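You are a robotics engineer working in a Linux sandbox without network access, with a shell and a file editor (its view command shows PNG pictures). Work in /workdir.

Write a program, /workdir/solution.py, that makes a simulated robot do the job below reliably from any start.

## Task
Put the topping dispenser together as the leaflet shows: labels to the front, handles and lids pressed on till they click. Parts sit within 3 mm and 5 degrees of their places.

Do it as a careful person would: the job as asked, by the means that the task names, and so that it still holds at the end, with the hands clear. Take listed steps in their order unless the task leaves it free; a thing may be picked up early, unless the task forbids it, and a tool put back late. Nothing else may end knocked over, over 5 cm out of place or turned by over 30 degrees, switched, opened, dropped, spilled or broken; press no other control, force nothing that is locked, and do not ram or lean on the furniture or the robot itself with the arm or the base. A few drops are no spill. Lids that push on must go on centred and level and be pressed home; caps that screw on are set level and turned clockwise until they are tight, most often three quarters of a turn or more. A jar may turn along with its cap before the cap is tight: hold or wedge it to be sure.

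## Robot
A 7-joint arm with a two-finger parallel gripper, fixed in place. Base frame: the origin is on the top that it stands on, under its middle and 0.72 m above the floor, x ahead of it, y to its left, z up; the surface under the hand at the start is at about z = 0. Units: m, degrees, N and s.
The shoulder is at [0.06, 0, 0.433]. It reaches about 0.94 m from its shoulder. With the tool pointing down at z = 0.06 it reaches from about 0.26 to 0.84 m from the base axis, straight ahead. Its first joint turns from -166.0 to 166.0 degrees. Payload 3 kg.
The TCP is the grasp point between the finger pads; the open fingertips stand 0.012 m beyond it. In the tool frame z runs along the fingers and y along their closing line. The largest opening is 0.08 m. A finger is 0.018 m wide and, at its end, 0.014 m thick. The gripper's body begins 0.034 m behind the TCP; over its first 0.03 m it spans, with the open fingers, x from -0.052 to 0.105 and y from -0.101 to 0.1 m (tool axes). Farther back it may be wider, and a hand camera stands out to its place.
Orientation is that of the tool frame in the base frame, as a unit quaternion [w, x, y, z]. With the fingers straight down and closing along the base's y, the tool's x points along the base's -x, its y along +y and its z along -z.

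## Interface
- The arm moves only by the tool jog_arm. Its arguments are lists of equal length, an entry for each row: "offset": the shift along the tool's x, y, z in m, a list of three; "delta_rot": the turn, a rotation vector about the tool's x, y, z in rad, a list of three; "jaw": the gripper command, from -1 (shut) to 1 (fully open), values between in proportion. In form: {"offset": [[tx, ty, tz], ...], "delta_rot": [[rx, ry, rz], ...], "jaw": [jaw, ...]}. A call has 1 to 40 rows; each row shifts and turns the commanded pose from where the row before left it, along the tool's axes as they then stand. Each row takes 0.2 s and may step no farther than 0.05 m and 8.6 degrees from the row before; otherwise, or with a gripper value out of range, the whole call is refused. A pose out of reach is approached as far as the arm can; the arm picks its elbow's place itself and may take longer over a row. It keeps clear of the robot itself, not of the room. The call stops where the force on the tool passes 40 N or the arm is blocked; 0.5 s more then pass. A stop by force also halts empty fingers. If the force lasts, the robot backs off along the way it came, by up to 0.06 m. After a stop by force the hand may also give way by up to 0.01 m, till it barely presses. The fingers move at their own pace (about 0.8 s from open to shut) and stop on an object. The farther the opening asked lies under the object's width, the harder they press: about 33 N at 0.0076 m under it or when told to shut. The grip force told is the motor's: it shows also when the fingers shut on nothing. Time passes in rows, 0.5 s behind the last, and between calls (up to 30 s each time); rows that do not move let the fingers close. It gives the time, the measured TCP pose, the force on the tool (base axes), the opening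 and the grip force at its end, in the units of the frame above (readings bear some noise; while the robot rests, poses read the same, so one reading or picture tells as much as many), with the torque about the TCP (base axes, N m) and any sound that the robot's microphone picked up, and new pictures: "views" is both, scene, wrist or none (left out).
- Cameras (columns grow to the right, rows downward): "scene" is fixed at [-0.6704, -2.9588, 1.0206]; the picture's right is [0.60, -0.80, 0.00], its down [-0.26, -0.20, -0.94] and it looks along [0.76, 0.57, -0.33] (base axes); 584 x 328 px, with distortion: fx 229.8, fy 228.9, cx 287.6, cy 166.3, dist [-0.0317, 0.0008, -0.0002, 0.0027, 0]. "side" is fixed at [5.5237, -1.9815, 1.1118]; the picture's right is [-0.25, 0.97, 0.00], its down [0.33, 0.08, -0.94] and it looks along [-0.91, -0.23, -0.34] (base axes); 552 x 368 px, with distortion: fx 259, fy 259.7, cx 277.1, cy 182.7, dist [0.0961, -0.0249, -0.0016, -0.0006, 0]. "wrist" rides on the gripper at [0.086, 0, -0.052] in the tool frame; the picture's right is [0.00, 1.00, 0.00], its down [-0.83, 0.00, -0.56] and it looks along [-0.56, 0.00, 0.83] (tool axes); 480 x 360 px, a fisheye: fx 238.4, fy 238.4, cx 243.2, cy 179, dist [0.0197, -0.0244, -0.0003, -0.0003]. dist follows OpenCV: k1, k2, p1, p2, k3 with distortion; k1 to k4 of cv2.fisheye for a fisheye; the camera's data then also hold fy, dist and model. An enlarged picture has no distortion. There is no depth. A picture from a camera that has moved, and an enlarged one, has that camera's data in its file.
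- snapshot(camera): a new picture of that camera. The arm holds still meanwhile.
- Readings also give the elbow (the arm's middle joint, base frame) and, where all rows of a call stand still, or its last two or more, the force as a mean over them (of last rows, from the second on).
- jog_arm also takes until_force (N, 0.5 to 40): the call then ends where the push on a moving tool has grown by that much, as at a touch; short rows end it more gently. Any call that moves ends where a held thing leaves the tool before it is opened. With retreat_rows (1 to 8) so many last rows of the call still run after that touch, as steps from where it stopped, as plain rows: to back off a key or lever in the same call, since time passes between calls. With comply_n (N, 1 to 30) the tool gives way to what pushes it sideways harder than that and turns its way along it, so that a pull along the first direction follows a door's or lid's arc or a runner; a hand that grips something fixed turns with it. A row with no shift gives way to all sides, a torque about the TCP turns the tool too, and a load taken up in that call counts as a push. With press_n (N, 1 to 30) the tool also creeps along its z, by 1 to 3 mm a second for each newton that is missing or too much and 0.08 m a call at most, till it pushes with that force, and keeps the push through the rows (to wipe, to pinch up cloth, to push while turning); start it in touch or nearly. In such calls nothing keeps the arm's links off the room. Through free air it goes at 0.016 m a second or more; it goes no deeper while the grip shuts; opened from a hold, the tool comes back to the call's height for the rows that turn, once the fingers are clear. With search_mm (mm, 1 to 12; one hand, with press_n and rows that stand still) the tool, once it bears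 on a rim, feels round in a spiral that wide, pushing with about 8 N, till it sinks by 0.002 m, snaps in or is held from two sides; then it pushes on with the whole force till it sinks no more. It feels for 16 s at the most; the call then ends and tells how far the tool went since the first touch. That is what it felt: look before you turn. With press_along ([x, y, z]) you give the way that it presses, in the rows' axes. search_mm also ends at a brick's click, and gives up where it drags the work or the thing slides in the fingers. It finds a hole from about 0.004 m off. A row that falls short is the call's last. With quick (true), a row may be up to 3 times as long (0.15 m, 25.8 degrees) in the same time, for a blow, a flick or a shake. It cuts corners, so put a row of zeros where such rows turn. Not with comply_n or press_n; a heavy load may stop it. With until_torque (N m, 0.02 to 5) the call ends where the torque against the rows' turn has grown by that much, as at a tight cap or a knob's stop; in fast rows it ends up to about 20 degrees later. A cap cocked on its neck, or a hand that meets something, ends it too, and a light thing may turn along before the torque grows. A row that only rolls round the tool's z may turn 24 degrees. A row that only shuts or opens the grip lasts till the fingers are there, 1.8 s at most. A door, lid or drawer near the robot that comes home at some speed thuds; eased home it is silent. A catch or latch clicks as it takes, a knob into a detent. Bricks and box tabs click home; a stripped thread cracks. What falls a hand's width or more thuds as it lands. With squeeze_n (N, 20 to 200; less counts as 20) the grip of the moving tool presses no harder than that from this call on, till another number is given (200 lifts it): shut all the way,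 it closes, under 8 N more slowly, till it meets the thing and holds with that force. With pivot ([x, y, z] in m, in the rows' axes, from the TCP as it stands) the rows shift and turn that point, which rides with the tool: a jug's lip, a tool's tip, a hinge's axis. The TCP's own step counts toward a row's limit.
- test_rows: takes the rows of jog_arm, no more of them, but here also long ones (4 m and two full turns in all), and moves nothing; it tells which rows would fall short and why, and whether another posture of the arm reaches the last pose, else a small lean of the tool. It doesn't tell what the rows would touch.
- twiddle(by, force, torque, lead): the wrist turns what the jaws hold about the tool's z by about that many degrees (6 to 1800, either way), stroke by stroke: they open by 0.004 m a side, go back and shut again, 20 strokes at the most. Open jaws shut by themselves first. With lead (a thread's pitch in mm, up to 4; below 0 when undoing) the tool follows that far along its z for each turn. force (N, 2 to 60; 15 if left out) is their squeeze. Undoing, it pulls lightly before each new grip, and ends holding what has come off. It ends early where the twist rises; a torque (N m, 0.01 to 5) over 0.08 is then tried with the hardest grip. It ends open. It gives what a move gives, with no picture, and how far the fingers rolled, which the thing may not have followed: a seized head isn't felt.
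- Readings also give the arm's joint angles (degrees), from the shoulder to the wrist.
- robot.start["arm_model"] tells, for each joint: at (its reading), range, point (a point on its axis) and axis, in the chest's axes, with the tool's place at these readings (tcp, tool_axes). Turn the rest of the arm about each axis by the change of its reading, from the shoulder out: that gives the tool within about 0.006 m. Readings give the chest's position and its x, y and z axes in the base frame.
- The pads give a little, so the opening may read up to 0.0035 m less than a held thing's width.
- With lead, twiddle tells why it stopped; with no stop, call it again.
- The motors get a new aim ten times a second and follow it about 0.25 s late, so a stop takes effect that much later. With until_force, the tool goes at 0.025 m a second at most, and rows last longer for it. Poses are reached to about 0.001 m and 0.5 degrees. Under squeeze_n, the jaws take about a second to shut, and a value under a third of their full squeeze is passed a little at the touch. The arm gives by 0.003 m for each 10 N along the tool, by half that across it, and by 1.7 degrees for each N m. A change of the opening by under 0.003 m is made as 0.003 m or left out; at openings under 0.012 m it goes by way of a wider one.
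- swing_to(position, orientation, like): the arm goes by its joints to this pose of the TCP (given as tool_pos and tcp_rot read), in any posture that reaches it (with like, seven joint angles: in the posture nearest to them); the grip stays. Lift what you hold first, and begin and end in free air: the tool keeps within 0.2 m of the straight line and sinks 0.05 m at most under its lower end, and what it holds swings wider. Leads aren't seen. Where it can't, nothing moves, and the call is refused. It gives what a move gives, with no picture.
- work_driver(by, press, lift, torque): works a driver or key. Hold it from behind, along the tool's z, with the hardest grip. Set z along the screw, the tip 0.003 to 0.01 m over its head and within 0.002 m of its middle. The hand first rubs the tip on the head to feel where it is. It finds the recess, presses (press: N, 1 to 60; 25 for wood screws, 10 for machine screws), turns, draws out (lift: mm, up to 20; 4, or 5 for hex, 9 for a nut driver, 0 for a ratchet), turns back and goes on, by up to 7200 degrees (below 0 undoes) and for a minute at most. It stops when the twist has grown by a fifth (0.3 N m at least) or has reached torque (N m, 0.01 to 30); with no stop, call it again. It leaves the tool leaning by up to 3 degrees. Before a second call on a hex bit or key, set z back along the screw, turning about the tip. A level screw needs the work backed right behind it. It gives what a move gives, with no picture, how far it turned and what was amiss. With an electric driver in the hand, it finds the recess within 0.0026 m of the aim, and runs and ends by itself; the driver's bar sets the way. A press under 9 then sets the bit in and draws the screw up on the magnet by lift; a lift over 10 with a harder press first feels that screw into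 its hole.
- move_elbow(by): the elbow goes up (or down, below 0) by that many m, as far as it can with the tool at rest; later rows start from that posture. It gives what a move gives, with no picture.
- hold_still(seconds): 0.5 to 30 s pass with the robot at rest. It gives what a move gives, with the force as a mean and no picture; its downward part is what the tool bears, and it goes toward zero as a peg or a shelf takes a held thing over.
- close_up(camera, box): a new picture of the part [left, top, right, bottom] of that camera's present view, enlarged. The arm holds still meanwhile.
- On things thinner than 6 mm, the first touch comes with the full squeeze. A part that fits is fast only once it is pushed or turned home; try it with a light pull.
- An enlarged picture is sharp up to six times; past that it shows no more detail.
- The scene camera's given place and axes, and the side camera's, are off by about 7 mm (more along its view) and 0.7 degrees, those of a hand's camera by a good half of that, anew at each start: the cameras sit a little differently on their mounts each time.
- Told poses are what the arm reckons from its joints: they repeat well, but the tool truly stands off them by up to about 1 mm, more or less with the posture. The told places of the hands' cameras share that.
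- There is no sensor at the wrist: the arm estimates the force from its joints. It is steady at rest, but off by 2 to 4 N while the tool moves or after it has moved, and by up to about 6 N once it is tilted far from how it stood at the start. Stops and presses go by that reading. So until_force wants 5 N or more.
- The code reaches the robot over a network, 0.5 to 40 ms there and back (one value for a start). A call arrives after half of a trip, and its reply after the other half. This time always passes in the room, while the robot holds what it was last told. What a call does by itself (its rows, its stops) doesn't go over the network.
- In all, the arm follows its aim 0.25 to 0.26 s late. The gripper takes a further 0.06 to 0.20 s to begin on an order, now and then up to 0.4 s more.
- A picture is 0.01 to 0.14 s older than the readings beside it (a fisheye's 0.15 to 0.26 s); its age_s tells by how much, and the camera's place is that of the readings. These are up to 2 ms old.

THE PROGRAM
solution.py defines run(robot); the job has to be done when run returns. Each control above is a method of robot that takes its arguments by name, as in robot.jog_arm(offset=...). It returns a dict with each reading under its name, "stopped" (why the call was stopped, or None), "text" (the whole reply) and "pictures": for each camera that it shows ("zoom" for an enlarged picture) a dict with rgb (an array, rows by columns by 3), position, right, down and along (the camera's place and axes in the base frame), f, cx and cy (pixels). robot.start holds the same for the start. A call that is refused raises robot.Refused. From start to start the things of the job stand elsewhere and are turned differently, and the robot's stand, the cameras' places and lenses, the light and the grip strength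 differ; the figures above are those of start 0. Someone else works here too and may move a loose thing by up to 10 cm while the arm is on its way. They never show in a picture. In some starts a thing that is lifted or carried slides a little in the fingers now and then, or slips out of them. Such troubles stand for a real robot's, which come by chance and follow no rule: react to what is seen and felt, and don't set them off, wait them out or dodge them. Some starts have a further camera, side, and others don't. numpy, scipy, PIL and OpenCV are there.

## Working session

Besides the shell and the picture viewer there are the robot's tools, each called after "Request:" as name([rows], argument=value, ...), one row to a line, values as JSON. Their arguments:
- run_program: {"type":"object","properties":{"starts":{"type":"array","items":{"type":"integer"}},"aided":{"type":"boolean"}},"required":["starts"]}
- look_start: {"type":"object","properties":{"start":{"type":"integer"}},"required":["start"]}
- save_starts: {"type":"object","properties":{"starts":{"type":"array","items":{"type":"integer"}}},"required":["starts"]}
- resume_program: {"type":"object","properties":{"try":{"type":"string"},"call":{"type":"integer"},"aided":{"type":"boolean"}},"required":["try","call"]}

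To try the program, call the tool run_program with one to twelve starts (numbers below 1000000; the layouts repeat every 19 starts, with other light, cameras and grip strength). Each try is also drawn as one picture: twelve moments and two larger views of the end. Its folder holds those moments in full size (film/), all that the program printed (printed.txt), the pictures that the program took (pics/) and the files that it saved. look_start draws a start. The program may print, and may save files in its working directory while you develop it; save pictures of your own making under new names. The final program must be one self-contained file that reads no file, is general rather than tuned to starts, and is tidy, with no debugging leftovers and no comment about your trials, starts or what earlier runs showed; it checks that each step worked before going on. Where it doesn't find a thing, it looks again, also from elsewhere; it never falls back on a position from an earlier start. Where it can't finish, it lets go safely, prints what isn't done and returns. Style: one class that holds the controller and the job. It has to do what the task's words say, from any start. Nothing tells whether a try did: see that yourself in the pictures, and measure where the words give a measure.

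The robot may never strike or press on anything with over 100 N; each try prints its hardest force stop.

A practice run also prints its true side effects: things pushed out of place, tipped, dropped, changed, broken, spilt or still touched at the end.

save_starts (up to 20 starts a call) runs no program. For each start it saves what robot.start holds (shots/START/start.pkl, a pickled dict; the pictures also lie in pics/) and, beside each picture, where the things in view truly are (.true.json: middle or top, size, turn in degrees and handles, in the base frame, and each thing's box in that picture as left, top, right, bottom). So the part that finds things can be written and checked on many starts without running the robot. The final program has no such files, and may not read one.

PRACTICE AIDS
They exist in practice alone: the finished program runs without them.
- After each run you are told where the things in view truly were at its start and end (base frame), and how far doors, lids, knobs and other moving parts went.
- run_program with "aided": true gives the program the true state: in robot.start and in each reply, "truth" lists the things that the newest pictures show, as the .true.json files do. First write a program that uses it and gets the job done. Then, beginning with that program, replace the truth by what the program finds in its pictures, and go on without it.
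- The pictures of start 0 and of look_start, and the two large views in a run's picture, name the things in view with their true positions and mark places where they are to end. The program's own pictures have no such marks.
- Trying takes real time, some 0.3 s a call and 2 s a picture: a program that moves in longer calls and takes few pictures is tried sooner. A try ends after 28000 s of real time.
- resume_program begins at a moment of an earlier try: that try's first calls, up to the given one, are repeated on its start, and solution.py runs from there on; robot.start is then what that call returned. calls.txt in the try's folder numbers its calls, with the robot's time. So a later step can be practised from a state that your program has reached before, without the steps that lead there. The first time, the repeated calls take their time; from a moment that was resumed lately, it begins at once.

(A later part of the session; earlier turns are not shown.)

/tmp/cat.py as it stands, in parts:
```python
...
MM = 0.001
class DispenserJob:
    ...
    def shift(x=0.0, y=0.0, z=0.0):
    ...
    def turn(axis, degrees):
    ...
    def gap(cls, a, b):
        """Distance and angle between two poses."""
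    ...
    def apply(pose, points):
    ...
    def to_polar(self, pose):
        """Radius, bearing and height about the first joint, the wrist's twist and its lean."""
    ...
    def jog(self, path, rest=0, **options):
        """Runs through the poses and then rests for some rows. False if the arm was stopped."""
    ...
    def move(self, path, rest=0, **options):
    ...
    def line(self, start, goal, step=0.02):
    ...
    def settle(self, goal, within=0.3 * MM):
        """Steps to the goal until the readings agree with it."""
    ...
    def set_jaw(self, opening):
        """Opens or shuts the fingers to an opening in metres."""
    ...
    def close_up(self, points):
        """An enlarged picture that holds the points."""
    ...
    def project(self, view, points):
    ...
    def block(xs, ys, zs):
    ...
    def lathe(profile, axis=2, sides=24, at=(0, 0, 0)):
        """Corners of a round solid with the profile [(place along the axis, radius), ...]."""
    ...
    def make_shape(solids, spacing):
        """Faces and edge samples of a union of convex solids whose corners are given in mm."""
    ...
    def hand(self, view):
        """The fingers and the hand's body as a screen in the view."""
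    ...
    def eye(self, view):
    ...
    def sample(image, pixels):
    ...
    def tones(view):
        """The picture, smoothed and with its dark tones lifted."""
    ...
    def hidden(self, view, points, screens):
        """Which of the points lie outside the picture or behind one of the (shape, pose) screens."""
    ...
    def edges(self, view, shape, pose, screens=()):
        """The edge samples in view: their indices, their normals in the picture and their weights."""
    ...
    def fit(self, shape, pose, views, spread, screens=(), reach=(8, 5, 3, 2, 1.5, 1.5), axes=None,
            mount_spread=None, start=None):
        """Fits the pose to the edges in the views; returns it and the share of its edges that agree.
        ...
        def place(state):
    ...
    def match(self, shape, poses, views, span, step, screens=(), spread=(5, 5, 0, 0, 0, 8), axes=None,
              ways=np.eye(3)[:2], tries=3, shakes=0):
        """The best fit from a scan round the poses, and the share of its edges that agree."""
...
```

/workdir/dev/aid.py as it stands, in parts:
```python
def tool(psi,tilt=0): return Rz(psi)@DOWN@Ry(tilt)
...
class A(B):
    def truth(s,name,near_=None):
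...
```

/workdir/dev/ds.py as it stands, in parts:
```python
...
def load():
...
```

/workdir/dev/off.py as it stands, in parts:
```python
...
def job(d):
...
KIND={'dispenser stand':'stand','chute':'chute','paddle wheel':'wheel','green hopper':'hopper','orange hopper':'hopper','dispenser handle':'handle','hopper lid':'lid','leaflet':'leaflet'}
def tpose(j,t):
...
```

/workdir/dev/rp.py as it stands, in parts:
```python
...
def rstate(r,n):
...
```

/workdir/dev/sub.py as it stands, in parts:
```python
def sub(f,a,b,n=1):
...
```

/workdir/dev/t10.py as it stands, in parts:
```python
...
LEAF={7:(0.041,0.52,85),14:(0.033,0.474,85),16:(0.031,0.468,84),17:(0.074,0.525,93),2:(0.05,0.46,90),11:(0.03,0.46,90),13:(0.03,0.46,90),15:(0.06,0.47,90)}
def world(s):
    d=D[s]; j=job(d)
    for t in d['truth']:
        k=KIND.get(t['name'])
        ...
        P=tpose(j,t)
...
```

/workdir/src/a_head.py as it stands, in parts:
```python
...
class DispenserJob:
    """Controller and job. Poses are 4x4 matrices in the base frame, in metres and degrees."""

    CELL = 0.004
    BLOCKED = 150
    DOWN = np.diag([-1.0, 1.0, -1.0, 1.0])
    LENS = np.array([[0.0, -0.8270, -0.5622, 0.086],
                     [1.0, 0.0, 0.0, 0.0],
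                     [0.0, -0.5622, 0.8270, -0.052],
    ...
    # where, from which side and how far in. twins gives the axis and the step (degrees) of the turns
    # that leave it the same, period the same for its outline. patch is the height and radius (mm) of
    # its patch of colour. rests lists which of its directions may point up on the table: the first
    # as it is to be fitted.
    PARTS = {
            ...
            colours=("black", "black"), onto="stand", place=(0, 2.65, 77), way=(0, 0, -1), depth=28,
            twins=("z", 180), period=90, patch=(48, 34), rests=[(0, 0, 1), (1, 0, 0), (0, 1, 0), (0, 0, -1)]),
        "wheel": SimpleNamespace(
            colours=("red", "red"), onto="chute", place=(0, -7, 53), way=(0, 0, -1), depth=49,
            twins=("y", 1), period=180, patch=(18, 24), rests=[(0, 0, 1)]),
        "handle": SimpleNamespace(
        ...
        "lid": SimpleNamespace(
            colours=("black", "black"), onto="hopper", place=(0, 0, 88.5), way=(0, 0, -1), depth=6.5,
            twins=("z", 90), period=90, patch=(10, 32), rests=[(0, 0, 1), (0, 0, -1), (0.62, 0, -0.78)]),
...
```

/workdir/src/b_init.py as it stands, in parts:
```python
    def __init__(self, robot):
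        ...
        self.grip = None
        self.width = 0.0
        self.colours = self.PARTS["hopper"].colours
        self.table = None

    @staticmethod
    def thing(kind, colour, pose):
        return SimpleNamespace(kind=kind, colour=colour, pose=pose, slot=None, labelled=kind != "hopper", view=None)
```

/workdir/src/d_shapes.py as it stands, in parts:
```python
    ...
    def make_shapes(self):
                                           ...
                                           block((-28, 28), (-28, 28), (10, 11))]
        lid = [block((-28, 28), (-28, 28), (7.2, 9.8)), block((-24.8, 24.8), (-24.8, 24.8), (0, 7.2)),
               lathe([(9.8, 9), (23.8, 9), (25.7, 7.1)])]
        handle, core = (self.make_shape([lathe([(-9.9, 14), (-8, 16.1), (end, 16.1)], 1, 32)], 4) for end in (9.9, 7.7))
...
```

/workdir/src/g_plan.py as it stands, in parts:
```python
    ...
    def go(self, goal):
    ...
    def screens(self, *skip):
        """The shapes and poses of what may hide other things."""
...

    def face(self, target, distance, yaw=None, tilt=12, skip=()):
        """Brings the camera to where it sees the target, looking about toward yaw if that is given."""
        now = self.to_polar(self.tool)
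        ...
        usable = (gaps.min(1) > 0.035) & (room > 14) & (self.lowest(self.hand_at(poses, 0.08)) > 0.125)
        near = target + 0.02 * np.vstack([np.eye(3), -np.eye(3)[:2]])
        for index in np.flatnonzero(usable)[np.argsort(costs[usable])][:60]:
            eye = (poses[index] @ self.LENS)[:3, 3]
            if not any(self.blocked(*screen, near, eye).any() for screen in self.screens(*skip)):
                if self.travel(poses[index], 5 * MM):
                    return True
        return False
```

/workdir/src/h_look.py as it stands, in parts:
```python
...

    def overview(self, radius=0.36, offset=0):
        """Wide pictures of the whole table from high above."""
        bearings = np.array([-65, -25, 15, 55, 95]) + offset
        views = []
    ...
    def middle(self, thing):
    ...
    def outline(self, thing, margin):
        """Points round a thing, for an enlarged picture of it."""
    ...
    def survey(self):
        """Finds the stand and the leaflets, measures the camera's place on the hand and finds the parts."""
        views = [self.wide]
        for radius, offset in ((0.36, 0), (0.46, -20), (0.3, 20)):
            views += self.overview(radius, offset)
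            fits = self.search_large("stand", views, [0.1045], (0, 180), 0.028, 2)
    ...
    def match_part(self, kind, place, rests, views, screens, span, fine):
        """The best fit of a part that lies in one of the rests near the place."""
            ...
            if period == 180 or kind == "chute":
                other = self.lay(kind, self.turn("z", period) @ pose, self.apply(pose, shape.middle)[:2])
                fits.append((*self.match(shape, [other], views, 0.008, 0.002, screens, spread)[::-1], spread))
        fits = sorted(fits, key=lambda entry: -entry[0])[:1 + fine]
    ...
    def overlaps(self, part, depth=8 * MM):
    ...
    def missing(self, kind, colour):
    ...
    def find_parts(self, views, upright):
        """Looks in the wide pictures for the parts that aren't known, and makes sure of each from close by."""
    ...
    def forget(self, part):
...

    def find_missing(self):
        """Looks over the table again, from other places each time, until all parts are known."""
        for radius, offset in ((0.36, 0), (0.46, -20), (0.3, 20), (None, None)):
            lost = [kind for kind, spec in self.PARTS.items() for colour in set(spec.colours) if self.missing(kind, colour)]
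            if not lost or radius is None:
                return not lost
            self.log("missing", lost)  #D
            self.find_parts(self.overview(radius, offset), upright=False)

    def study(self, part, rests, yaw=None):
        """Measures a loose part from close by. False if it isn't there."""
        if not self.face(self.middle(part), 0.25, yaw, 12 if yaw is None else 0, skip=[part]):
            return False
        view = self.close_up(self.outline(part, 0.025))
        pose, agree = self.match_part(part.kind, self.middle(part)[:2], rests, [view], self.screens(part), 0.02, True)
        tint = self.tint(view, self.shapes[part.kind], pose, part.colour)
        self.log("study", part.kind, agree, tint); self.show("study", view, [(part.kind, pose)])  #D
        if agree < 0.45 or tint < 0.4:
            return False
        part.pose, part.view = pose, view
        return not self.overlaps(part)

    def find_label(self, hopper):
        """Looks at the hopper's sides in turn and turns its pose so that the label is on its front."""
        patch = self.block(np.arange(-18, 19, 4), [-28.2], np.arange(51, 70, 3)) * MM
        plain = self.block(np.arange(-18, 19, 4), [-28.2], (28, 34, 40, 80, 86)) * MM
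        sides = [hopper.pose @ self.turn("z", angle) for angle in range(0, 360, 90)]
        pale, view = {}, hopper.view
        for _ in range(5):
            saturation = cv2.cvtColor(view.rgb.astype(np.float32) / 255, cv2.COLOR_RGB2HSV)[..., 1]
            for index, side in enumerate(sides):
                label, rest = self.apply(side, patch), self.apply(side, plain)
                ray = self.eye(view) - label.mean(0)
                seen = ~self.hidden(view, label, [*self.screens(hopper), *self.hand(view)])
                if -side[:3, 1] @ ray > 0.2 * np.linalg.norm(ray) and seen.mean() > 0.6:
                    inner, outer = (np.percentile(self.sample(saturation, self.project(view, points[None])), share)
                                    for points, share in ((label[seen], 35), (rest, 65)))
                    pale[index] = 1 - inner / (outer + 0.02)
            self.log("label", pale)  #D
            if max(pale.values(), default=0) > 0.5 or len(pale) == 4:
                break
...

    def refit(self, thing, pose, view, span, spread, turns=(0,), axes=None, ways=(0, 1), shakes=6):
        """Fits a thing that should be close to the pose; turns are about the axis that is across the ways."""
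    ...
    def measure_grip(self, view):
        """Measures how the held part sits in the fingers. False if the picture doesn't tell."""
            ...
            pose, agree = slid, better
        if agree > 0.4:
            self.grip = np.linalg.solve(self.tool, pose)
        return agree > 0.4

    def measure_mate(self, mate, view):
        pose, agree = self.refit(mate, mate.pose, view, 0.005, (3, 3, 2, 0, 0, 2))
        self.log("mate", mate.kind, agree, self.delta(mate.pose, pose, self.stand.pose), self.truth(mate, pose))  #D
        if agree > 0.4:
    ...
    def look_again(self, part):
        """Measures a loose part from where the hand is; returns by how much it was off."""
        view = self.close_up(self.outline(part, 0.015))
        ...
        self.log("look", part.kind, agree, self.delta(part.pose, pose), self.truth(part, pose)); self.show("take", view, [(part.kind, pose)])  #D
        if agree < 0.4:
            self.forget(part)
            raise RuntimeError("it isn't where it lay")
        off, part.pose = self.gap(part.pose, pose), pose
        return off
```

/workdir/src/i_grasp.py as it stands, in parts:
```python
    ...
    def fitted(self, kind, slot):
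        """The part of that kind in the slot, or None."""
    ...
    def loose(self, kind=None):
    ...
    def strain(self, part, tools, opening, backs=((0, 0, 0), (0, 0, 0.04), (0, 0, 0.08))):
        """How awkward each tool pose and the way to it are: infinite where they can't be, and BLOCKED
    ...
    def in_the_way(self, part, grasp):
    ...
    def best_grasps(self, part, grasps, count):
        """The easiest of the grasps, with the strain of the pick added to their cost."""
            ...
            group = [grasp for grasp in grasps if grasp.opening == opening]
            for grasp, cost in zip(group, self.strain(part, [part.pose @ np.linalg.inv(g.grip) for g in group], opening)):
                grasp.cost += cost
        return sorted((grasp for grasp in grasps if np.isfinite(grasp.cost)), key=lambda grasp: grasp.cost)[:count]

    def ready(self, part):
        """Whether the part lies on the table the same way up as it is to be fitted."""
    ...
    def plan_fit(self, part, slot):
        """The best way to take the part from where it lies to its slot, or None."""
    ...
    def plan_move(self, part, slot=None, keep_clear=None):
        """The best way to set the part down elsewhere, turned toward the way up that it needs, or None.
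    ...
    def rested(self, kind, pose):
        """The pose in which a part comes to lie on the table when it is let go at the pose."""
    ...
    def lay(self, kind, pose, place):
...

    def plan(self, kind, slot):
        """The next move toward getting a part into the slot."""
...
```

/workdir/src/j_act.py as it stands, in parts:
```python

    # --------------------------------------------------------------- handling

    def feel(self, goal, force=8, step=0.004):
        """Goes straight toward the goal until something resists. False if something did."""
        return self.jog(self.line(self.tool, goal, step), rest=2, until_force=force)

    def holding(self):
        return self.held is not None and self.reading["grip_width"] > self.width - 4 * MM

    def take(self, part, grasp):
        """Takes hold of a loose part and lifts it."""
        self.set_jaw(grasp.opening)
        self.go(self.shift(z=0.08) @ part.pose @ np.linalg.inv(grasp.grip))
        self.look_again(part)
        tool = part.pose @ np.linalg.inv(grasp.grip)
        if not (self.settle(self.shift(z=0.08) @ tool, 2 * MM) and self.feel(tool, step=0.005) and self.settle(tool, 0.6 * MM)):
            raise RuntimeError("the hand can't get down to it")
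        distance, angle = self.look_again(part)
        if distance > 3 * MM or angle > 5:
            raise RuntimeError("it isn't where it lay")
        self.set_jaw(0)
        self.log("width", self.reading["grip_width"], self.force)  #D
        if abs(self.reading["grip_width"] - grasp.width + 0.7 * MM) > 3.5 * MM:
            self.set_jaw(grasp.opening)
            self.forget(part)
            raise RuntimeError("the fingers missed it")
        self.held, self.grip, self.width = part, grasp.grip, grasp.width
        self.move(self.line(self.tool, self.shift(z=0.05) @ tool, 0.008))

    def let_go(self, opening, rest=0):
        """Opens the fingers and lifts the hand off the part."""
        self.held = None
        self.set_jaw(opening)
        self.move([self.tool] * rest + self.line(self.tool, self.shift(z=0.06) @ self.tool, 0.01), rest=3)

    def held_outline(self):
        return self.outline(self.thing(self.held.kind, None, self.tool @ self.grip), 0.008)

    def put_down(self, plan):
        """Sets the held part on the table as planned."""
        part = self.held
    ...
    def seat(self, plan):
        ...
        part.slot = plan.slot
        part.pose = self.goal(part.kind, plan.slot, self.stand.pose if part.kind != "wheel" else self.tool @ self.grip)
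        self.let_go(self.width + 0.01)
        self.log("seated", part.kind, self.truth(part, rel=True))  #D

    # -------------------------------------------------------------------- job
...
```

View /tmp/a.png

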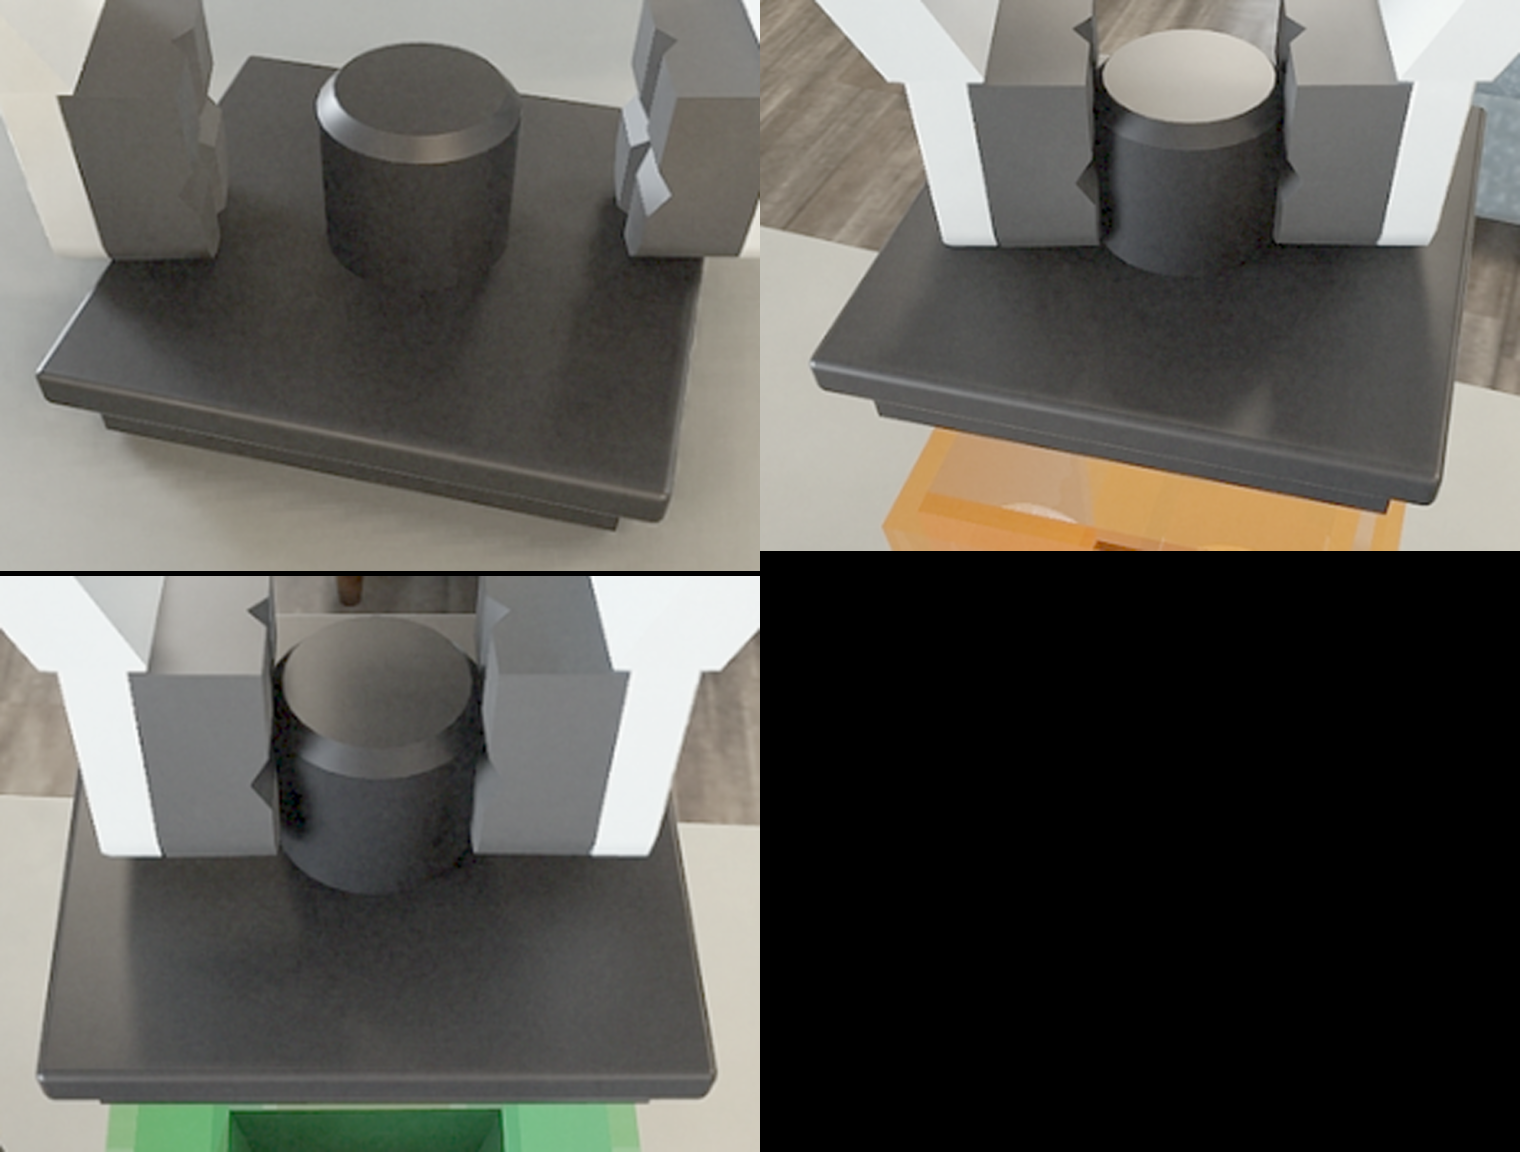

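```bash
cd /workdir && cat > dev/t21.py <<'E'
from rp import *
from scipy.optimize import minimize
S=[]
for r,ns in (('019_10',(7,8,50,51,52,53,54,55,56,57)),('019_12',(7,9)),('019_13',(7,8)),('019_9',(7,8))):
    for n in ns:
        j,v,d=rstate(r,n); k,P=d['items'][0]
        if k!='lid': continue
        if n==56: P=v.tool@rstate(r,55)[1].tool.__array__().__class__.__call__ if 0 else v.tool@np.linalg.solve(rstate(r,55)[1].tool,rstate(r,55)[2]['items'][0][1])
        if n==57: P=v.tool@np.linalg.solve(rstate(r,55)[1].tool,rstate(r,55)[2]['items'][0][1])
        S.append((j,v,P,n))
def shape(p):
    j=S[0][0]; block,lathe=j.block,j.lathe
    h,z0,z1,pl,kr,k0,k1,kt=p
    return j.make_shape([block((-h,h),(-h,h),(z0,z1)),block((-pl,pl),(-pl,pl),(0,z0)),lathe([(z1,kr),(k0,kr),(k1,kt)])],3)
def score(p,pr=False):
    sh=shape(p); out=[]
    for i,(j,v,P,n) in enumerate(S):
        Q,a=j.fit(sh,P,[v],(2,2,1,.3,.3,2),(),(4,2,1.5,1.5)); out.append(a)
    if pr: print(np.array(out))
    return np.mean(out)
p=np.array([28,7.2,9.8,24.8,9,23.8,25.7,7.1]); best=score(p,True)
for step in (0.6,0.3,0.3,0.15):
    for k in range(len(p)):
        for s in (1,-1):
            while True:
                q=p.copy(); q[k]+=s*step; a=score(q)
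                if a>best+1e-4: p,best=q,a
                else: break
    print(p,best)
score(p,True)
E
time python3 dev/t21.py
```

```text
[0.82 0.78 0.69 0.66 0.67 0.55 0.85 0.57 0.53 0.53 0.84 0.8  0.82 0.73 0.7  0.81]
[28.   6.6 10.4 24.2  9.  24.4 25.7  7.1] 0.7946320406843224
[28.   6.9 10.4 23.9  9.  24.4 25.7  7.1] 0.7961299363927388
[28.   7.2 10.4 23.9  9.  24.4 25.7  7.1] 0.8008025297334226
[28.    7.05 10.4  23.9   9.15 24.25 25.7   7.1 ] 0.8116680916401782
[0.86 0.79 0.71 0.8  0.86 0.83 0.89 0.82 0.68 0.75 0.89 0.85 0.87 0.76 0.73 0.9 ]
real	0m13.967s
user	0m13.882s
sys	0m0.130s
```

```bash
cd /workdir && cat > dev/t22.py <<'E'
from rp import *
def measure(j,v,S):
    band=j.block(np.arange(-18,18.1,0.6),[-28.2],np.arange(48,75,1.5))*MM
    pts=j.apply(S,band); ray=j.eye(v)-pts.mean(0); c=-S[:3,1]@ray/np.linalg.norm(ray)
    if c<0.08 or j.hidden(v,pts,j.hand(v)).any(): return None
    t=j.sample(j.tones(v),j.project(v,pts).reshape(61,-1,2)).mean(2)
    return c,np.median(np.abs(t[3:]-t[:-3]),0).max(), np.median(np.abs(t[3:]-t[:-3]),0).max()/np.median(t), v.f/np.linalg.norm(ray)*MM
R=[]
for s,d in load().items():
    j=job(d)
    for t,v in d['look']:
        if KIND.get(t['name'])!='hopper': continue
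        P=tpose(j,t); P,a=j.match(j.shapes['hopper'],[P],[v],0.012,0.002,(),(5,5,3,1,1,3))
        for k in range(4):
            m=measure(j,v,P@j.turn('z',90*k))
            if m: R.append((k==0,*m,s,a))
R=np.array(R)
L=R[R[:,0]==1]; N=R[R[:,0]==0]
np.set_printoptions(precision=3)
print(L[np.argsort(L[:,2])][:12]); print(len(L),len(N)); print(N[np.argsort(-N[:,2])][:6])
E
time python3 dev/t22.py
```

```text
[[ 1.     0.119  0.007  0.01   3.981  0.     0.666]
 [ 1.     0.091  0.13   0.191  4.091 14.     0.932]
 [ 1.     0.103  0.141  0.156  3.929  0.     0.839]
 [ 1.     0.15   0.143  0.162  4.043 12.     0.753]
 [ 1.     0.144  0.147  0.152  3.88  13.     0.796]
 [ 1.     0.213  0.163  0.216  4.165  8.     0.516]
 [ 1.     0.158  0.174  0.217  3.997 15.     0.901]
 [ 1.     0.171  0.176  0.216  4.23   4.     0.729]
 [ 1.     0.176  0.184  0.216  4.341 16.     0.845]
 [ 1.     0.185  0.192  0.266  4.052 18.     0.635]
 [ 1.     0.159  0.211  0.221  4.332 12.     0.789]
 [ 1.     0.182  0.224  0.254  4.191  5.     0.867]]
12 24
[[ 0.     0.39   0.007  0.02   3.95  13.     0.796]
 [ 0.     0.11   0.007  0.012  3.962  6.     0.551]
 [ 0.     0.192  0.006  0.011  4.121  6.     0.906]
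 [ 0.     0.114  0.006  0.009  3.932  0.     0.839]
 [ 0.     0.123  0.005  0.01   3.966  6.     0.551]
 [ 0.     0.223  0.004  0.01   4.063 18.     0.635]]
real	0m5.613s
user	0m4.845s
sys	0m0.639s
```

```bash
cd /workdir && cat dev/sub.py && cat dev/build.py && cat dev/t13.py
```

```text
def sub(f,a,b,n=1):
    f='/workdir/src/'+f
    s=open(f).read(); assert a in s,(f,a); open(f,'w').write(s.replace(a,b,n))
import sys,glob,re
src=''.join(open(f).read() for f in sorted(glob.glob('/workdir/src/*.py')))
if len(sys.argv)>1:
    src+=''.join('\n\n'+open('/workdir/dev/'+a+'.py').read() for a in sys.argv[1:])
else:
    src=''.join(l for l in src.splitlines(True) if not l.rstrip().endswith('#D'))
open('/workdir/solution.py','w').write(src); compile(src,'solution.py','exec'); print(len(src.splitlines()),'lines')
from t10 import *
from maps import drawmap
from scipy.spatial import ConvexHull
ims=[]
for s in ([int(a) for a in sys.argv[1:]] or D):
    j=world(s); out=[]; t0=time.time()
    j.table=ConvexHull([t.pose[:2,3] for t in j.things if t.kind!='leaflet']).equations
    for k in j.PARTS:
        order=sorted((0,1),key=lambda sl:j.to_polar(j.stand.pose@j.shift(0.1*sl-0.05)@j.DOWN)[0])
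        for slot in order:
            for n in range(6):
                try: p=j.plan(k,slot)
                except RuntimeError as e:
                    out.append('FAIL '+k); part=j.loose(k)[0]; part.pose=j.goal(k,slot); part.slot=slot; break
                if p.slot is None:
                    p.part.pose=j.rested(p.part.kind,p.tool@p.grasp.grip); out.append('mv-%s %d/%.0f'%(p.part.kind[:2],p.grasp.tilt,p.cost))
                else:
                    p.part.pose=p.tool@p.grasp.grip; p.part.slot=slot; out.append('%s %d/%.0f'%(k[:2].upper(),p.grasp.tilt,p.cost)); break
            else:
                out.append('LOOP '+k); part=j.loose(k)[0]; part.pose=j.goal(k,slot); part.slot=slot
    print(s,' | '.join(out),'%.0fs'%(time.time()-t0),flush=True)
```

```bash
cd /workdir && python3 - <<'E'
import sys; sys.path.insert(0,'dev')
from sub import sub
# lid model
sub('d_shapes.py','''        lid = [block((-28, 28), (-28, 28), (7.2, 9.8)), block((-24.8, 24.8), (-24.8, 24.8), (0, 7.2)),
               lathe([(9.8, 9), (23.8, 9), (25.7, 7.1)])]''','''        lid = [block((-28, 28), (-28, 28), (7, 10.4)), block((-24, 24), (-24, 24), (0, 7)),
               lathe([(10.4, 9.1), (24.3, 9.1), (25.7, 7.2)])]''')
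sub('a_head.py','place=(0, 0, 88.5), way=(0, 0, -1), depth=6.5','place=(0, 0, 88), way=(0, 0, -1), depth=7')
sub('a_head.py',' period=90,','',9); sub('a_head.py',' period=180,','',9)
sub('a_head.py','''    # that leave it the same, period the same for its outline. patch is the height and radius (mm) of
    # its patch of colour. rests lists which of its directions may point up on the table: the first
    # as it is to be fitted.''','''    # that leave it the same. patch is the height and radius (mm) of its patch of colour. rests lists
    # which of its directions may point up on the table: the first as it is to be fitted.''')
sub('a_head.py','''    BLOCKED = 150
''','''    BLOCKED = 150
    ROUNDS = ((0.36, 0), (0.46, -20), (0.3, 20))
''')
# wheel flip
sub('h_look.py','''                other = self.lay(kind, self.turn("z", period) @ pose, self.apply(pose, shape.middle)[:2])
''','''                bulk = self.shift(*self.apply(pose, np.median(shape.points, 0)))
                other = bulk @ self.turn("z", period) @ np.linalg.solve(bulk, pose)
''')
sub('b_init.py','''        return SimpleNamespace(kind=kind, colour=colour, pose=pose, slot=None, labelled=kind != "hopper", view=None)''',
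'''        """fronts lists the turns about z that may bring its label to the front, failed the grips tried in vain."""
        fronts = [0, 90, 180, 270] if kind == "hopper" else [0]
        return SimpleNamespace(kind=kind, colour=colour, pose=pose, slot=slot, fronts=fronts, failed=[])''')
sub('b_init.py','def thing(kind, colour, pose):','def thing(kind, colour, pose, slot=None):')
sub('b_init.py','''        self.width = 0.0
''','''        self.width = 0.0
        self.taken_at = None
        self.rounds = itertools.cycle(self.ROUNDS)
''')
sub('h_look.py','for radius, offset in ((0.36, 0), (0.46, -20), (0.3, 20)):\n            views +=','for _ in self.ROUNDS:\n            views +=')
sub('h_look.py','views += self.overview(radius, offset)','views += self.overview()')
sub('h_look.py','''    def overview(self, radius=0.36, offset=0):
        """Wide pictures of the whole table from high above."""
''','''    def overview(self):
        """Wide pictures of the whole table from high above, from other places each time."""
        radius, offset = next(self.rounds)
''')
s=open('src/h_look.py').read()
a=s.index('    def find_missing(self):'); b=s.index('    def refit(self')
s=s[:a]+'''    def find_missing(self):
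        """Looks over the table again if not all parts are known."""
        if any(self.missing(kind, colour) for kind, spec in self.PARTS.items() for colour in spec.colours):
            self.log("missing")  #D
            self.find_parts(self.overview(), upright=False)

    def study(self, part, rests):
        """Measures a loose part from close by. False if it isn't there."""
        if not self.face(self.middle(part), 0.25, skip=[part]):
            return False
        view = self.close_up(self.outline(part, 0.025))
        pose, agree = self.match_part(part.kind, self.middle(part)[:2], rests, [view], self.screens(part), 0.02, True)
        tint = self.tint(view, self.shapes[part.kind], pose, part.colour)
        self.log("study", part.kind, agree, tint); self.show("study", view, [(part.kind, pose)])  #D
        if agree < 0.45 or tint < 0.4:
            return False
        part.pose = pose
        self.read_sides(part, view)
        return not self.overlaps(part)

    def read_sides(self, part, view):
        """Looks for the label's print on those sides of a hopper that the view shows."""
        band = self.block(np.linspace(-18, 18, 61), [-28.2], np.arange(48, 75, 1.5)) * MM
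        for angle in list(part.fronts):
            side = part.pose @ self.turn("z", angle)
            points = self.apply(side, band)
            ray = self.eye(view) - points.mean(0)
            facing = -side[:3, 1] @ ray / np.linalg.norm(ray)
            hidden = self.hidden(view, points, [*self.screens(part), *self.hand(view)])
            if len(part.fronts) > 1 and facing > 0.1 and not hidden.any():
                tones = self.sample(self.tones(view), self.project(view, points).reshape(61, -1, 2)).mean(2)
                self.log("side", angle, facing, np.median(np.abs(tones[3:] - tones[:-3]), 0).max())  #D
                if np.median(np.abs(tones[3:] - tones[:-3]), 0).max() > 0.06:
                    part.fronts = [angle]
                elif facing > 0.2:
                    part.fronts.remove(angle)
        if len(part.fronts) == 1:
            part.pose, part.fronts = part.pose @ self.turn("z", part.fronts[0]), [0]

    def find_label(self, hopper):
        """Looks at the hopper's sides in turn. False if too many of them can't be seen where it stands."""
        for angle in list(hopper.fronts):
            label = hopper.pose @ self.turn("z", angle) @ self.shift(0, -0.028, 0.06)
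            if len(hopper.fronts) > 1 and angle in hopper.fronts:
                if self.face(label[:3, 3], 0.22, tilt=-5, skip=[hopper], normal=-label[:3, 1]):
                    self.read_sides(hopper, self.look_again(hopper))
        self.log("label", hopper.fronts, self.truth(hopper))  #D
        return len(hopper.fronts) == 1

'''+s[b:]
s=s.replace('''        """Measures a loose part from where the hand is; returns by how much it was off."""''','''        """Measures a loose part from where the hand is, and returns the view."""''')
s=s.replace('''        off, part.pose = self.gap(part.pose, pose), pose
        return off''','''        part.pose = pose
        return view''')
s=s.replace('''        if agree > 0.4:
            mate.pose = pose
        return agree > 0.4
''','''        if agree < 0.4:
            raise RuntimeError("the dispenser isn't where it stood")
        moved = pose @ np.linalg.inv(mate.pose)
        for thing in self.things:
            if thing is self.stand or thing.slot is not None:
                thing.pose = moved @ thing.pose
''')
s=s.replace('''    def measure_mate(self, mate, view):
''','''    def measure_mate(self, mate, view):
        """Measures where the dispenser stands by one of its parts."""
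''')
open('src/h_look.py','w').write(s)
sub('g_plan.py','''    def face(self, target, distance, yaw=None, tilt=12, skip=()):
        """Brings the camera to where it sees the target, looking about toward yaw if that is given."""''','''    def face(self, target, distance, yaw=None, tilt=12, skip=(), normal=None):
        """Brings the camera to where it sees the target: looking about toward yaw if that is given,
        and from the front if it is a surface with a normal. False if it can't."""''')
sub('g_plan.py','''        near = target + 0.02 * np.vstack([np.eye(3), -np.eye(3)[:2]])
''','''        near = target + 0.02 * np.vstack([np.eye(3), -np.eye(3)[:2]])
        if normal is not None:
            usable &= (np.array(poses) @ self.LENS)[:, :3, 2] @ normal < -0.24
            near -= np.outer((near - target) @ normal, normal)
            near = np.vstack([near, target - (0, 0, 0.014)])
''')
sub('i_grasp.py','''            for grasp, cost in zip(group, self.strain(part, [part.pose @ np.linalg.inv(g.grip) for g in group], opening)):
                grasp.cost += cost
''','''            tools = [part.pose @ np.linalg.inv(grasp.grip) for grasp in group]
            for grasp, cost in zip(group, self.strain(part, tools, opening)):
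                grasp.cost += cost + 25 * sum(self.gap(grip, grasp.grip)[1] < 25 for grip in part.failed)
''')
s=open('src/i_grasp.py').read()
a=s.index('    def plan(self, kind, slot):')
s=s[:a]+'''    def cramped(self):
        """The loose parts that will be much harder to take once the steps up to theirs are done."""
        def ease(part):
            grasps = self.best_grasps(part, self.grasps(part, range(-20, 41, 10), True), 1)
            return grasps[0].cost % self.BLOCKED if grasps else np.inf

        real, parts = self.things, self.loose()
        now, later = [ease(part) for part in parts], {}
        self.things = list(real)
        for kind in self.PARTS:
            self.things += [self.thing(kind, None, self.goal(kind, slot), slot) for slot in (0, 1)]
            later.update({index: ease(part) for index, part in enumerate(parts) if part.kind == kind})
        self.things = real
        self.log("cramped", [(part.kind, now[index], later[index]) for index, part in enumerate(parts) if later[index] > 15])  #D
        return [part for index, part in enumerate(parts) if later[index] > now[index] + 40]

    def plan(self, kind, slot):
        """The next move toward getting a part into the slot."""
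        parts = [part for part in self.loose(kind) if kind != "hopper" or part.colour == self.colours[slot]]
        if not parts:
            raise RuntimeError(f"no {kind} is to be seen")
        plans = [self.plan_fit(part, slot) for part in parts
                 if self.ready(part) and (kind != "hopper" or self.find_label(part))]
        if min((plan.cost for plan in plans if plan), default=np.inf) > 0.8 * self.BLOCKED:
            plans += [self.plan_move(part, slot) for part in parts]
        plan = min(filter(None, plans), key=lambda plan: plan.cost + 40 * (plan.slot is None), default=None)
        if not any(thing.slot is not None for thing in self.things):
            plan = next(filter(None, map(self.plan_move, self.cramped())), plan)
        for _ in range(3):
            blockers = self.in_the_way(plan.part, plan.grasp) if plan else []
            if blockers:
                plan = self.plan_move(blockers[0], keep_clear=plan)
        if plan is None:
            raise RuntimeError(f"there is no way to take a {kind} and fit it")
        return plan
'''
open('src/i_grasp.py','w').write(s)
open('src/j_act.py','w').write('''
    # --------------------------------------------------------------- handling

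    def feel(self, goal, force=8, step=0.004):
        """Goes straight toward the goal until something resists. False if something did."""
        free = self.jog(self.line(self.tool, goal, step), rest=2, until_force=force)
        if self.held and not self.holding():
            raise RuntimeError(f"the {self.held.kind} slipped out of the fingers")
        return free

    def holding(self):
        return self.held is not None and self.reading["grip_width"] > self.width - 4 * MM

    def take(self, part, grasp):
        """Takes hold of a loose part and lifts it."""
        self.set_jaw(grasp.opening)
        self.go(self.shift(z=0.08) @ part.pose @ np.linalg.inv(grasp.grip))
        self.look_again(part)
        tool = part.pose @ np.linalg.inv(grasp.grip)
        if not (self.settle(self.shift(z=0.08) @ tool, 2 * MM) and self.feel(tool, step=0.005)
                and self.settle(tool, 0.6 * MM)):
            raise RuntimeError(f"the hand can't get down to the {part.kind}")
        self.look_again(part)
        distance, angle = self.gap(part.pose, tool @ grasp.grip)
        if distance > 3 * MM or angle > 5:
            raise RuntimeError(f"the {part.kind} has moved")
        self.set_jaw(0)
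        self.log("width", self.reading["grip_width"], self.force)  #D
        if abs(self.reading["grip_width"] - grasp.width + 0.7 * MM) > 3.5 * MM:
            self.set_jaw(grasp.opening)
            self.forget(part)
            raise RuntimeError(f"the fingers missed the {part.kind}")
        self.held, self.grip, self.width, self.taken_at = part, grasp.grip, grasp.width, tool
        self.move(self.line(self.tool, self.shift(z=0.05) @ tool, 0.008))

    def let_go(self, opening, rest=0):
        """Opens the fingers and lifts the hand off the part."""
        self.held = None
        self.set_jaw(opening)
        self.move([self.tool] * rest + self.line(self.tool, self.shift(z=0.06) @ self.tool, 0.01), rest=3)

    def held_outline(self):
        return self.outline(self.thing(self.held.kind, None, self.tool @ self.grip), 0.008)

    def put_down(self, tool):
        """Sets the held part on the table, with the hand at about that pose."""
        part = self.held
        self.go(self.shift(z=0.04) @ tool)
        view = self.close_up(self.held_outline())
        self.measure_grip(view)
        self.show("put", view, [(part.kind, self.tool @ self.grip)])  #D
        if part.kind not in ("wheel", "handle") and self.ready(part):
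            tool = self.rested(part.kind, tool @ self.grip) @ np.linalg.inv(self.grip)
        tool = self.shift(z=-self.apply(tool @ self.grip, self.shapes[part.kind].corners)[:, 2].min()) @ tool
        self.settle(self.shift(z=0.03) @ tool, MM)
        self.feel(self.shift(z=-MM) @ tool, 6, 0.003)
        self.log("put", part.kind, self.delta(tool, self.tool), self.force)  #D
        part.pose = self.rested(part.kind, self.tool @ self.grip)
        self.let_go(self.width + 0.008, 3)

    def align(self, slot, like, back):
        """Brings the held part before its place, by a picture that shows both.

        Returns the tool's pose with the part home, and the way that leads there.
        """
        part, spec = self.held, self.PARTS[self.held.kind]
        mate = self.mate("wheel" if part.kind == "handle" else part.kind, slot)
        target = self.thing(part.kind, None, self.goal(part.kind, slot))
        view = self.close_up(np.vstack([self.held_outline(), self.outline(target, 0.02)]))
        self.measure_grip(view)
        self.show("align", view, [(part.kind, self.tool @ self.grip), (mate.kind, mate.pose)])  #D
        self.measure_mate(mate, view)
        goal = self.goal(part.kind, slot, like @ self.grip)
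        tool, way = goal @ np.linalg.inv(self.grip), goal[:3, :3] @ spec.way
        if not self.settle(self.shift(*-way * (spec.depth + back) * MM) @ tool):
            raise RuntimeError("the arm can't get there")
        return tool, way

    def push_in(self, tool, way):
        """Lowers the held part into its place. False if it didn't get there."""
        self.feel(self.shift(*way * 2 * MM) @ tool, 8, 0.002)
        self.log("push", self.short(tool, way) * 1000, self.delta(tool, self.tool, self.stand.pose), self.force, self.truth(self.held, self.tool @ self.grip, True))  #D
        return self.short(tool, way) < 1.5 * MM

    def short(self, tool, way):
        return (tool[:3, 3] - self.tool[:3, 3]) @ way

    def press(self, way, limit, count):
        """Presses on step by step, up to the limit (N), until there is a click. False if none came."""
        for _ in range(count):
            if "snap" in self.heard or -self.force @ way > limit:
                break
            stopped = not self.jog([self.shift(*way * 1.5 * MM) @ self.tool], rest=3)
            self.log("press", self.force)  #D
            if stopped:
                break
        return "snap" in self.heard

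    def push_handle(self, tool, way):
        """Presses the held handle onto its shaft, which slides back by its play, and draws that forward again."""
        home = self.shift(*way * self.PLAY) @ tool
        self.feel(self.shift(*way * 2 * MM) @ home, 7, 0.002)
        self.log("push", self.short(home, way) * 1000, self.delta(home, self.tool, self.stand.pose), self.force, self.heard, self.truth(self.held, self.tool @ self.grip, True))  #D
        clicked = "snap" in self.heard or self.short(home, way) < 5 * MM and self.press(way, 11, 3)
        if clicked:
            self.settle(tool)
        return clicked

    def push_lid(self, tool, way):
        """Presses the held lid onto its hopper; if it sticks half way in, it is let fall level first."""
        self.push_in(tool, way)
        if 2.5 * MM < self.short(tool, way) < 5 * MM:
            self.set_jaw(self.width + 0.005)
            self.set_jaw(0)
        clicked = self.short(tool, way) < 5 * MM and self.press(way, 45, 14)
        self.jog([self.shift(*-way * 0.3 * MM * max(0, -self.force @ way)) @ self.tool] * 0, rest=2)
        return clicked

    def seat(self, plan):
        """Fits the held part into its slot and lets go of it."""
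        part, spec = self.held, self.PARTS[self.held.kind]
        way = (plan.tool @ self.grip)[:3, :3] @ spec.way
        push = {"handle": self.push_handle, "lid": self.push_lid}.get(part.kind, self.push_in)
        self.go(self.shift(*-way * (spec.depth + 15) * MM) @ plan.tool)
        self.align(plan.slot, plan.tool, 5)
        for _ in range(4):
            tool, way = self.align(plan.slot, plan.tool, 2)
            self.heard = ""
            if push(tool, way):
                break
            self.move(self.line(self.tool, self.shift(*-way * (spec.depth + 8) * MM) @ tool, 0.004), rest=3)
        else:
            raise RuntimeError(f"the {part.kind} doesn't go in")
        part.slot = plan.slot
        part.pose = self.goal(part.kind, plan.slot, self.stand.pose if part.kind != "wheel" else self.tool @ self.grip)
        if part.kind == "wheel":
            part.pose = self.goal("wheel", plan.slot, self.stand.pose)
        self.let_go(self.width + 0.01)
        self.sits(part, self.close_up(self.outline(part, 0.015)))

    def sits(self, part, view):
        """Whether the view shows the part in its place."""
        pose, agree = self.refit(part, part.pose, view, 0.004, (2, 2, 2, 1, 1, 2), shakes=4)
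        seen = self.edges(view, self.shapes[part.kind], part.pose, [*self.screens(part), *self.hand(view)])[2].sum()
        self.log("seated", part.kind, agree, seen, self.delta(part.pose, pose, self.stand.pose), self.truth(part, rel=True)); self.show("seated", view, [(part.kind, pose)])  #D
        return agree > 0.35

    # -------------------------------------------------------------------- job

    def recover(self):
        """Frees the hand after a step that failed; a part that it holds goes back to where it lay."""
        self.jog([], rest=4)
        if self.held and not self.holding():
            self.log("DROPPED", self.held.kind)  #D
            self.forget(self.held)
            self.held = None
        self.jog(self.line(self.tool, self.shift(z=0.06) @ self.tool, 0.01), rest=2)
        if self.held:
            self.put_down(self.taken_at)

    def install(self, kind, slot):
        """Gets a part of the kind into the slot, clearing the way for it and trying again as needed."""
        trouble = None
        for _ in range(12):
            plan = None
            try:
                if trouble:
                    self.recover()
                    trouble = None
                self.find_missing()
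                plan = self.plan(kind, slot)
                self.log("PLAN", kind, slot, plan.part.kind, "fit" if plan.slot is not None else "move", plan.grasp.tilt, plan.cost, self.to_polar(plan.tool))  #D
                self.take(plan.part, plan.grasp)
                if plan.slot is not None:
                    return self.seat(plan)
                self.put_down(plan.tool)
            except RuntimeError as error:
                self.log("ERROR", kind, slot, error)  #D
                trouble = error
                if plan:
                    plan.part.failed.append(plan.grasp.grip)
                if self.fitted(kind, slot):
                    return None
        raise trouble or RuntimeError(f"no {kind} could be brought into place")

    def withdraw(self):
        """Lets go of what is still held, on the table, and lifts the hand clear."""
        for _ in range(3):
            try:
                self.recover()
                break
            except RuntimeError:
                continue
        if self.held:
            self.feel(self.shift(z=-self.tool[2, 3]) @ self.tool, 6)
            self.let_go(self.width + 0.01)
        self.jog(self.line(self.tool, self.shift(z=max(0, 0.4 - self.tool[2, 3])) @ self.tool), rest=2)

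    def run(self):
        try:
            self.survey()
            slots = sorted((0, 1), key=lambda slot: self.to_polar(self.goal("chute", slot) @ self.DOWN)[0])
            for kind, slot in itertools.product(self.PARTS, slots):
                self.install(kind, slot)
        except RuntimeError as error:
            print("Stopped:", error)
        self.withdraw()
        undone = [f"{self.SIDES[slot]} {kind}" for kind in self.PARTS for slot in (0, 1) if not self.fitted(kind, slot)]
        print("Not fitted: " + ", ".join(undone) if undone else "The dispenser is put together.")


def run(robot):
    DispenserJob(robot).run()
''')
sub('a_head.py','''    BLOCKED = 150
''','''    BLOCKED = 150
    PLAY = 2.2 * MM
    SIDES = ("left", "right")
''')
sub('j_act.py','''        self.jog([self.shift(*-way * 0.3 * MM * max(0, -self.force @ way)) @ self.tool] * 0, rest=2)
''','''        self.jog([self.tool], rest=2)
''')
sub('j_act.py','''        part.pose = self.goal(part.kind, plan.slot, self.stand.pose if part.kind != "wheel" else self.tool @ self.grip)
        if part.kind == "wheel":
            part.pose = self.goal("wheel", plan.slot, self.stand.pose)
''','''        part.pose = self.goal(part.kind, plan.slot)
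''')
E
grep -n "rest=2)" src/j_act.py | head -3; sed -n 1,200p runs/019_start10/calls.txt | tail -3; grep -n "jog_arm" runs/019_start10/calls.txt | sed -n '255,275p' | cut -c1-220
```

```text
116:        self.jog([self.tool], rest=2)
155:        self.jog(self.line(self.tool, self.shift(z=0.06) @ self.tool, 0.01), rest=2)
195:        self.jog(self.line(self.tool, self.shift(z=max(0, 0.4 - self.tool[2, 3])) @ self.tool), rest=2)
198 359.4 s close_up
199 361.4 s jog_arm
200 363.6 s jog_arm
374:374 648.2 s jog_arm
375:375 649.5 s jog_arm
376:376 650.9 s jog_arm
377:377 652.2 s jog_arm
378:378 653.5 s jog_arm
379:379 654.8 s jog_arm
380:380 656.2 s jog_arm
381:381 657.5 s jog_arm
382:382 658.6 s jog_arm
383:383 661.2 s jog_arm
384:384 663.5 s jog_arm
385:385 665.8 s jog_arm
388:388 673.8 s jog_arm
390:390 678.4 s jog_arm
391:391 679.8 s jog_arm
392:392 681.1 s jog_arm
393:393 682.4 s jog_arm
394:394 683.8 s jog_arm
396:396 686.2 s jog_arm
397:397 688.1 s jog_arm
398:398 690.6 s jog_arm
```

```bash
cd /workdir && python3 - <<'E'
import sys; sys.path.insert(0,'dev')
from sub import sub
sub('j_act.py','''        self.jog([self.tool], rest=2)
''','''        self.jog([self.shift(*way * self.GIVE * min(0, self.force @ way)) @ self.tool], rest=3)
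''')
sub('a_head.py','''    PLAY = 2.2 * MM
''','''    PLAY = 2.2 * MM
    GIVE = 0.3 * MM
''')
E
python3 dev/build.py dbg; cat dev/t10.py | head -30; sed -i 's/^def world(s):/Job.find_label=lambda self,h:True\ndef world(s):/' dev/t10.py;  time python3 dev/t13.py 6 18 0 1 7
```

```text
1572 lines
from off import *
import pickle
D=load()
LEAF={7:(0.041,0.52,85),14:(0.033,0.474,85),16:(0.031,0.468,84),17:(0.074,0.525,93),2:(0.05,0.46,90),11:(0.03,0.46,90),13:(0.03,0.46,90),15:(0.06,0.47,90)}
def world(s):
    d=D[s]; j=job(d)
    for t in d['truth']:
        k=KIND.get(t['name'])
        if not k: continue
        P=tpose(j,t)
        if k=='handle': P=P@j.shift(z=0.01)@j.turn('x',-90)
        j.things.append(j.thing(k,t['name'].split()[0],P))
        if k=='stand': j.stand=j.things[-1]
    if not any(t.kind=='leaflet' for t in j.things): j.things.append(j.thing('leaflet',None,j.shift(*LEAF[s][:2])@j.turn('z',LEAF[s][2])))
    return j
if __name__=='__main__':
  for s in D:
    j=world(s); placed={}; out=[]; t0=time.time()
    for k,spec in j.PARTS.items():
        for slot in (0,1):
            mate=j.stand.pose@j.shift(0.1*slot-0.05) if k=='chute' else placed[spec.onto,slot].pose
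            goal=mate@j.shift(*np.array(spec.place)*MM)
            c=[t for t in j.things if t.kind==k and t.slot is None and (k!='hopper' or t.colour==('green','orange')[slot])]
            if k=='handle':
                p=c[0]; gs=j.grasps(k,j.shift(0.5,0,0.016),(-30,-20,-10,0,10,20,30)); cs=j.seat_strain(p,goal,gs)[0].min(1)+[abs(g.tilt)/2 for g in gs]; g,cost=gs[cs.argmin()],cs.min()
            else:
                pl=[j.plan_direct(p,goal) for p in c]; i=np.argmin([x[1] for x in pl]); p=c[i]; g,cost=pl[i]
            out.append('%s %s/%.0f'%(k[:2],g.tilt if g else '-',cost))
            p.pose=goal; p.slot=slot; placed[k,slot]=p
    print(s,' | '.join(out),'%.0fs'%(time.time()-t0))
6 mv-ho 20/99 | CH 10/8 | CH 20/25 | WH 20/68 | mv-wh -10/83 | WH 0/49 | mv-ha -25/131 | HA 20/64 | mv-ha -25/82 | HA -10/25 | HO 10/7 | HO 0/6 | LI 10/31 | LI 0/26 16s
18 CH 10/7 | CH -10/7 | WH 10/101 | WH 0/99 | mv-ha -25/149 | HA 10/91 | mv-ha -25/102 | HA -10/44 | HO 10/5 | HO 30/19 | LI 10/31 | LI 0/26 14s
0 CH 20/11 | CH 0/2 | WH 0/75 | mv-wh -10/71 | WH 0/45 | mv-ha -25/98 | HA -10/27 | mv-ha 47/107 | HA -10/31 | HO 30/59 | HO 0/3 | LI 10/35 | LI 0/26 12s
1 CH 20/42 | CH 0/7 | WH 20/64 | mv-ho 0/11 | WH 0/32 | mv-ha -25/112 | HA 20/43 | mv-ha -25/92 | HA 10/25 | HO 30/15 | HO 0/3 | LI 20/40 | LI -20/38 12s
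7 CH 10/8 | CH 10/24 | WH 10/37 | mv-wh 20/84 | WH 0/33 | mv-ha -25/85 | HA 10/25 | mv-ha 47/94 | HA 0/32 | HO 20/10 | HO 0/8 | LI 10/31 | LI 0/26 12s
real	1m6.498s
user	1m5.314s
sys	0m0.928s
```

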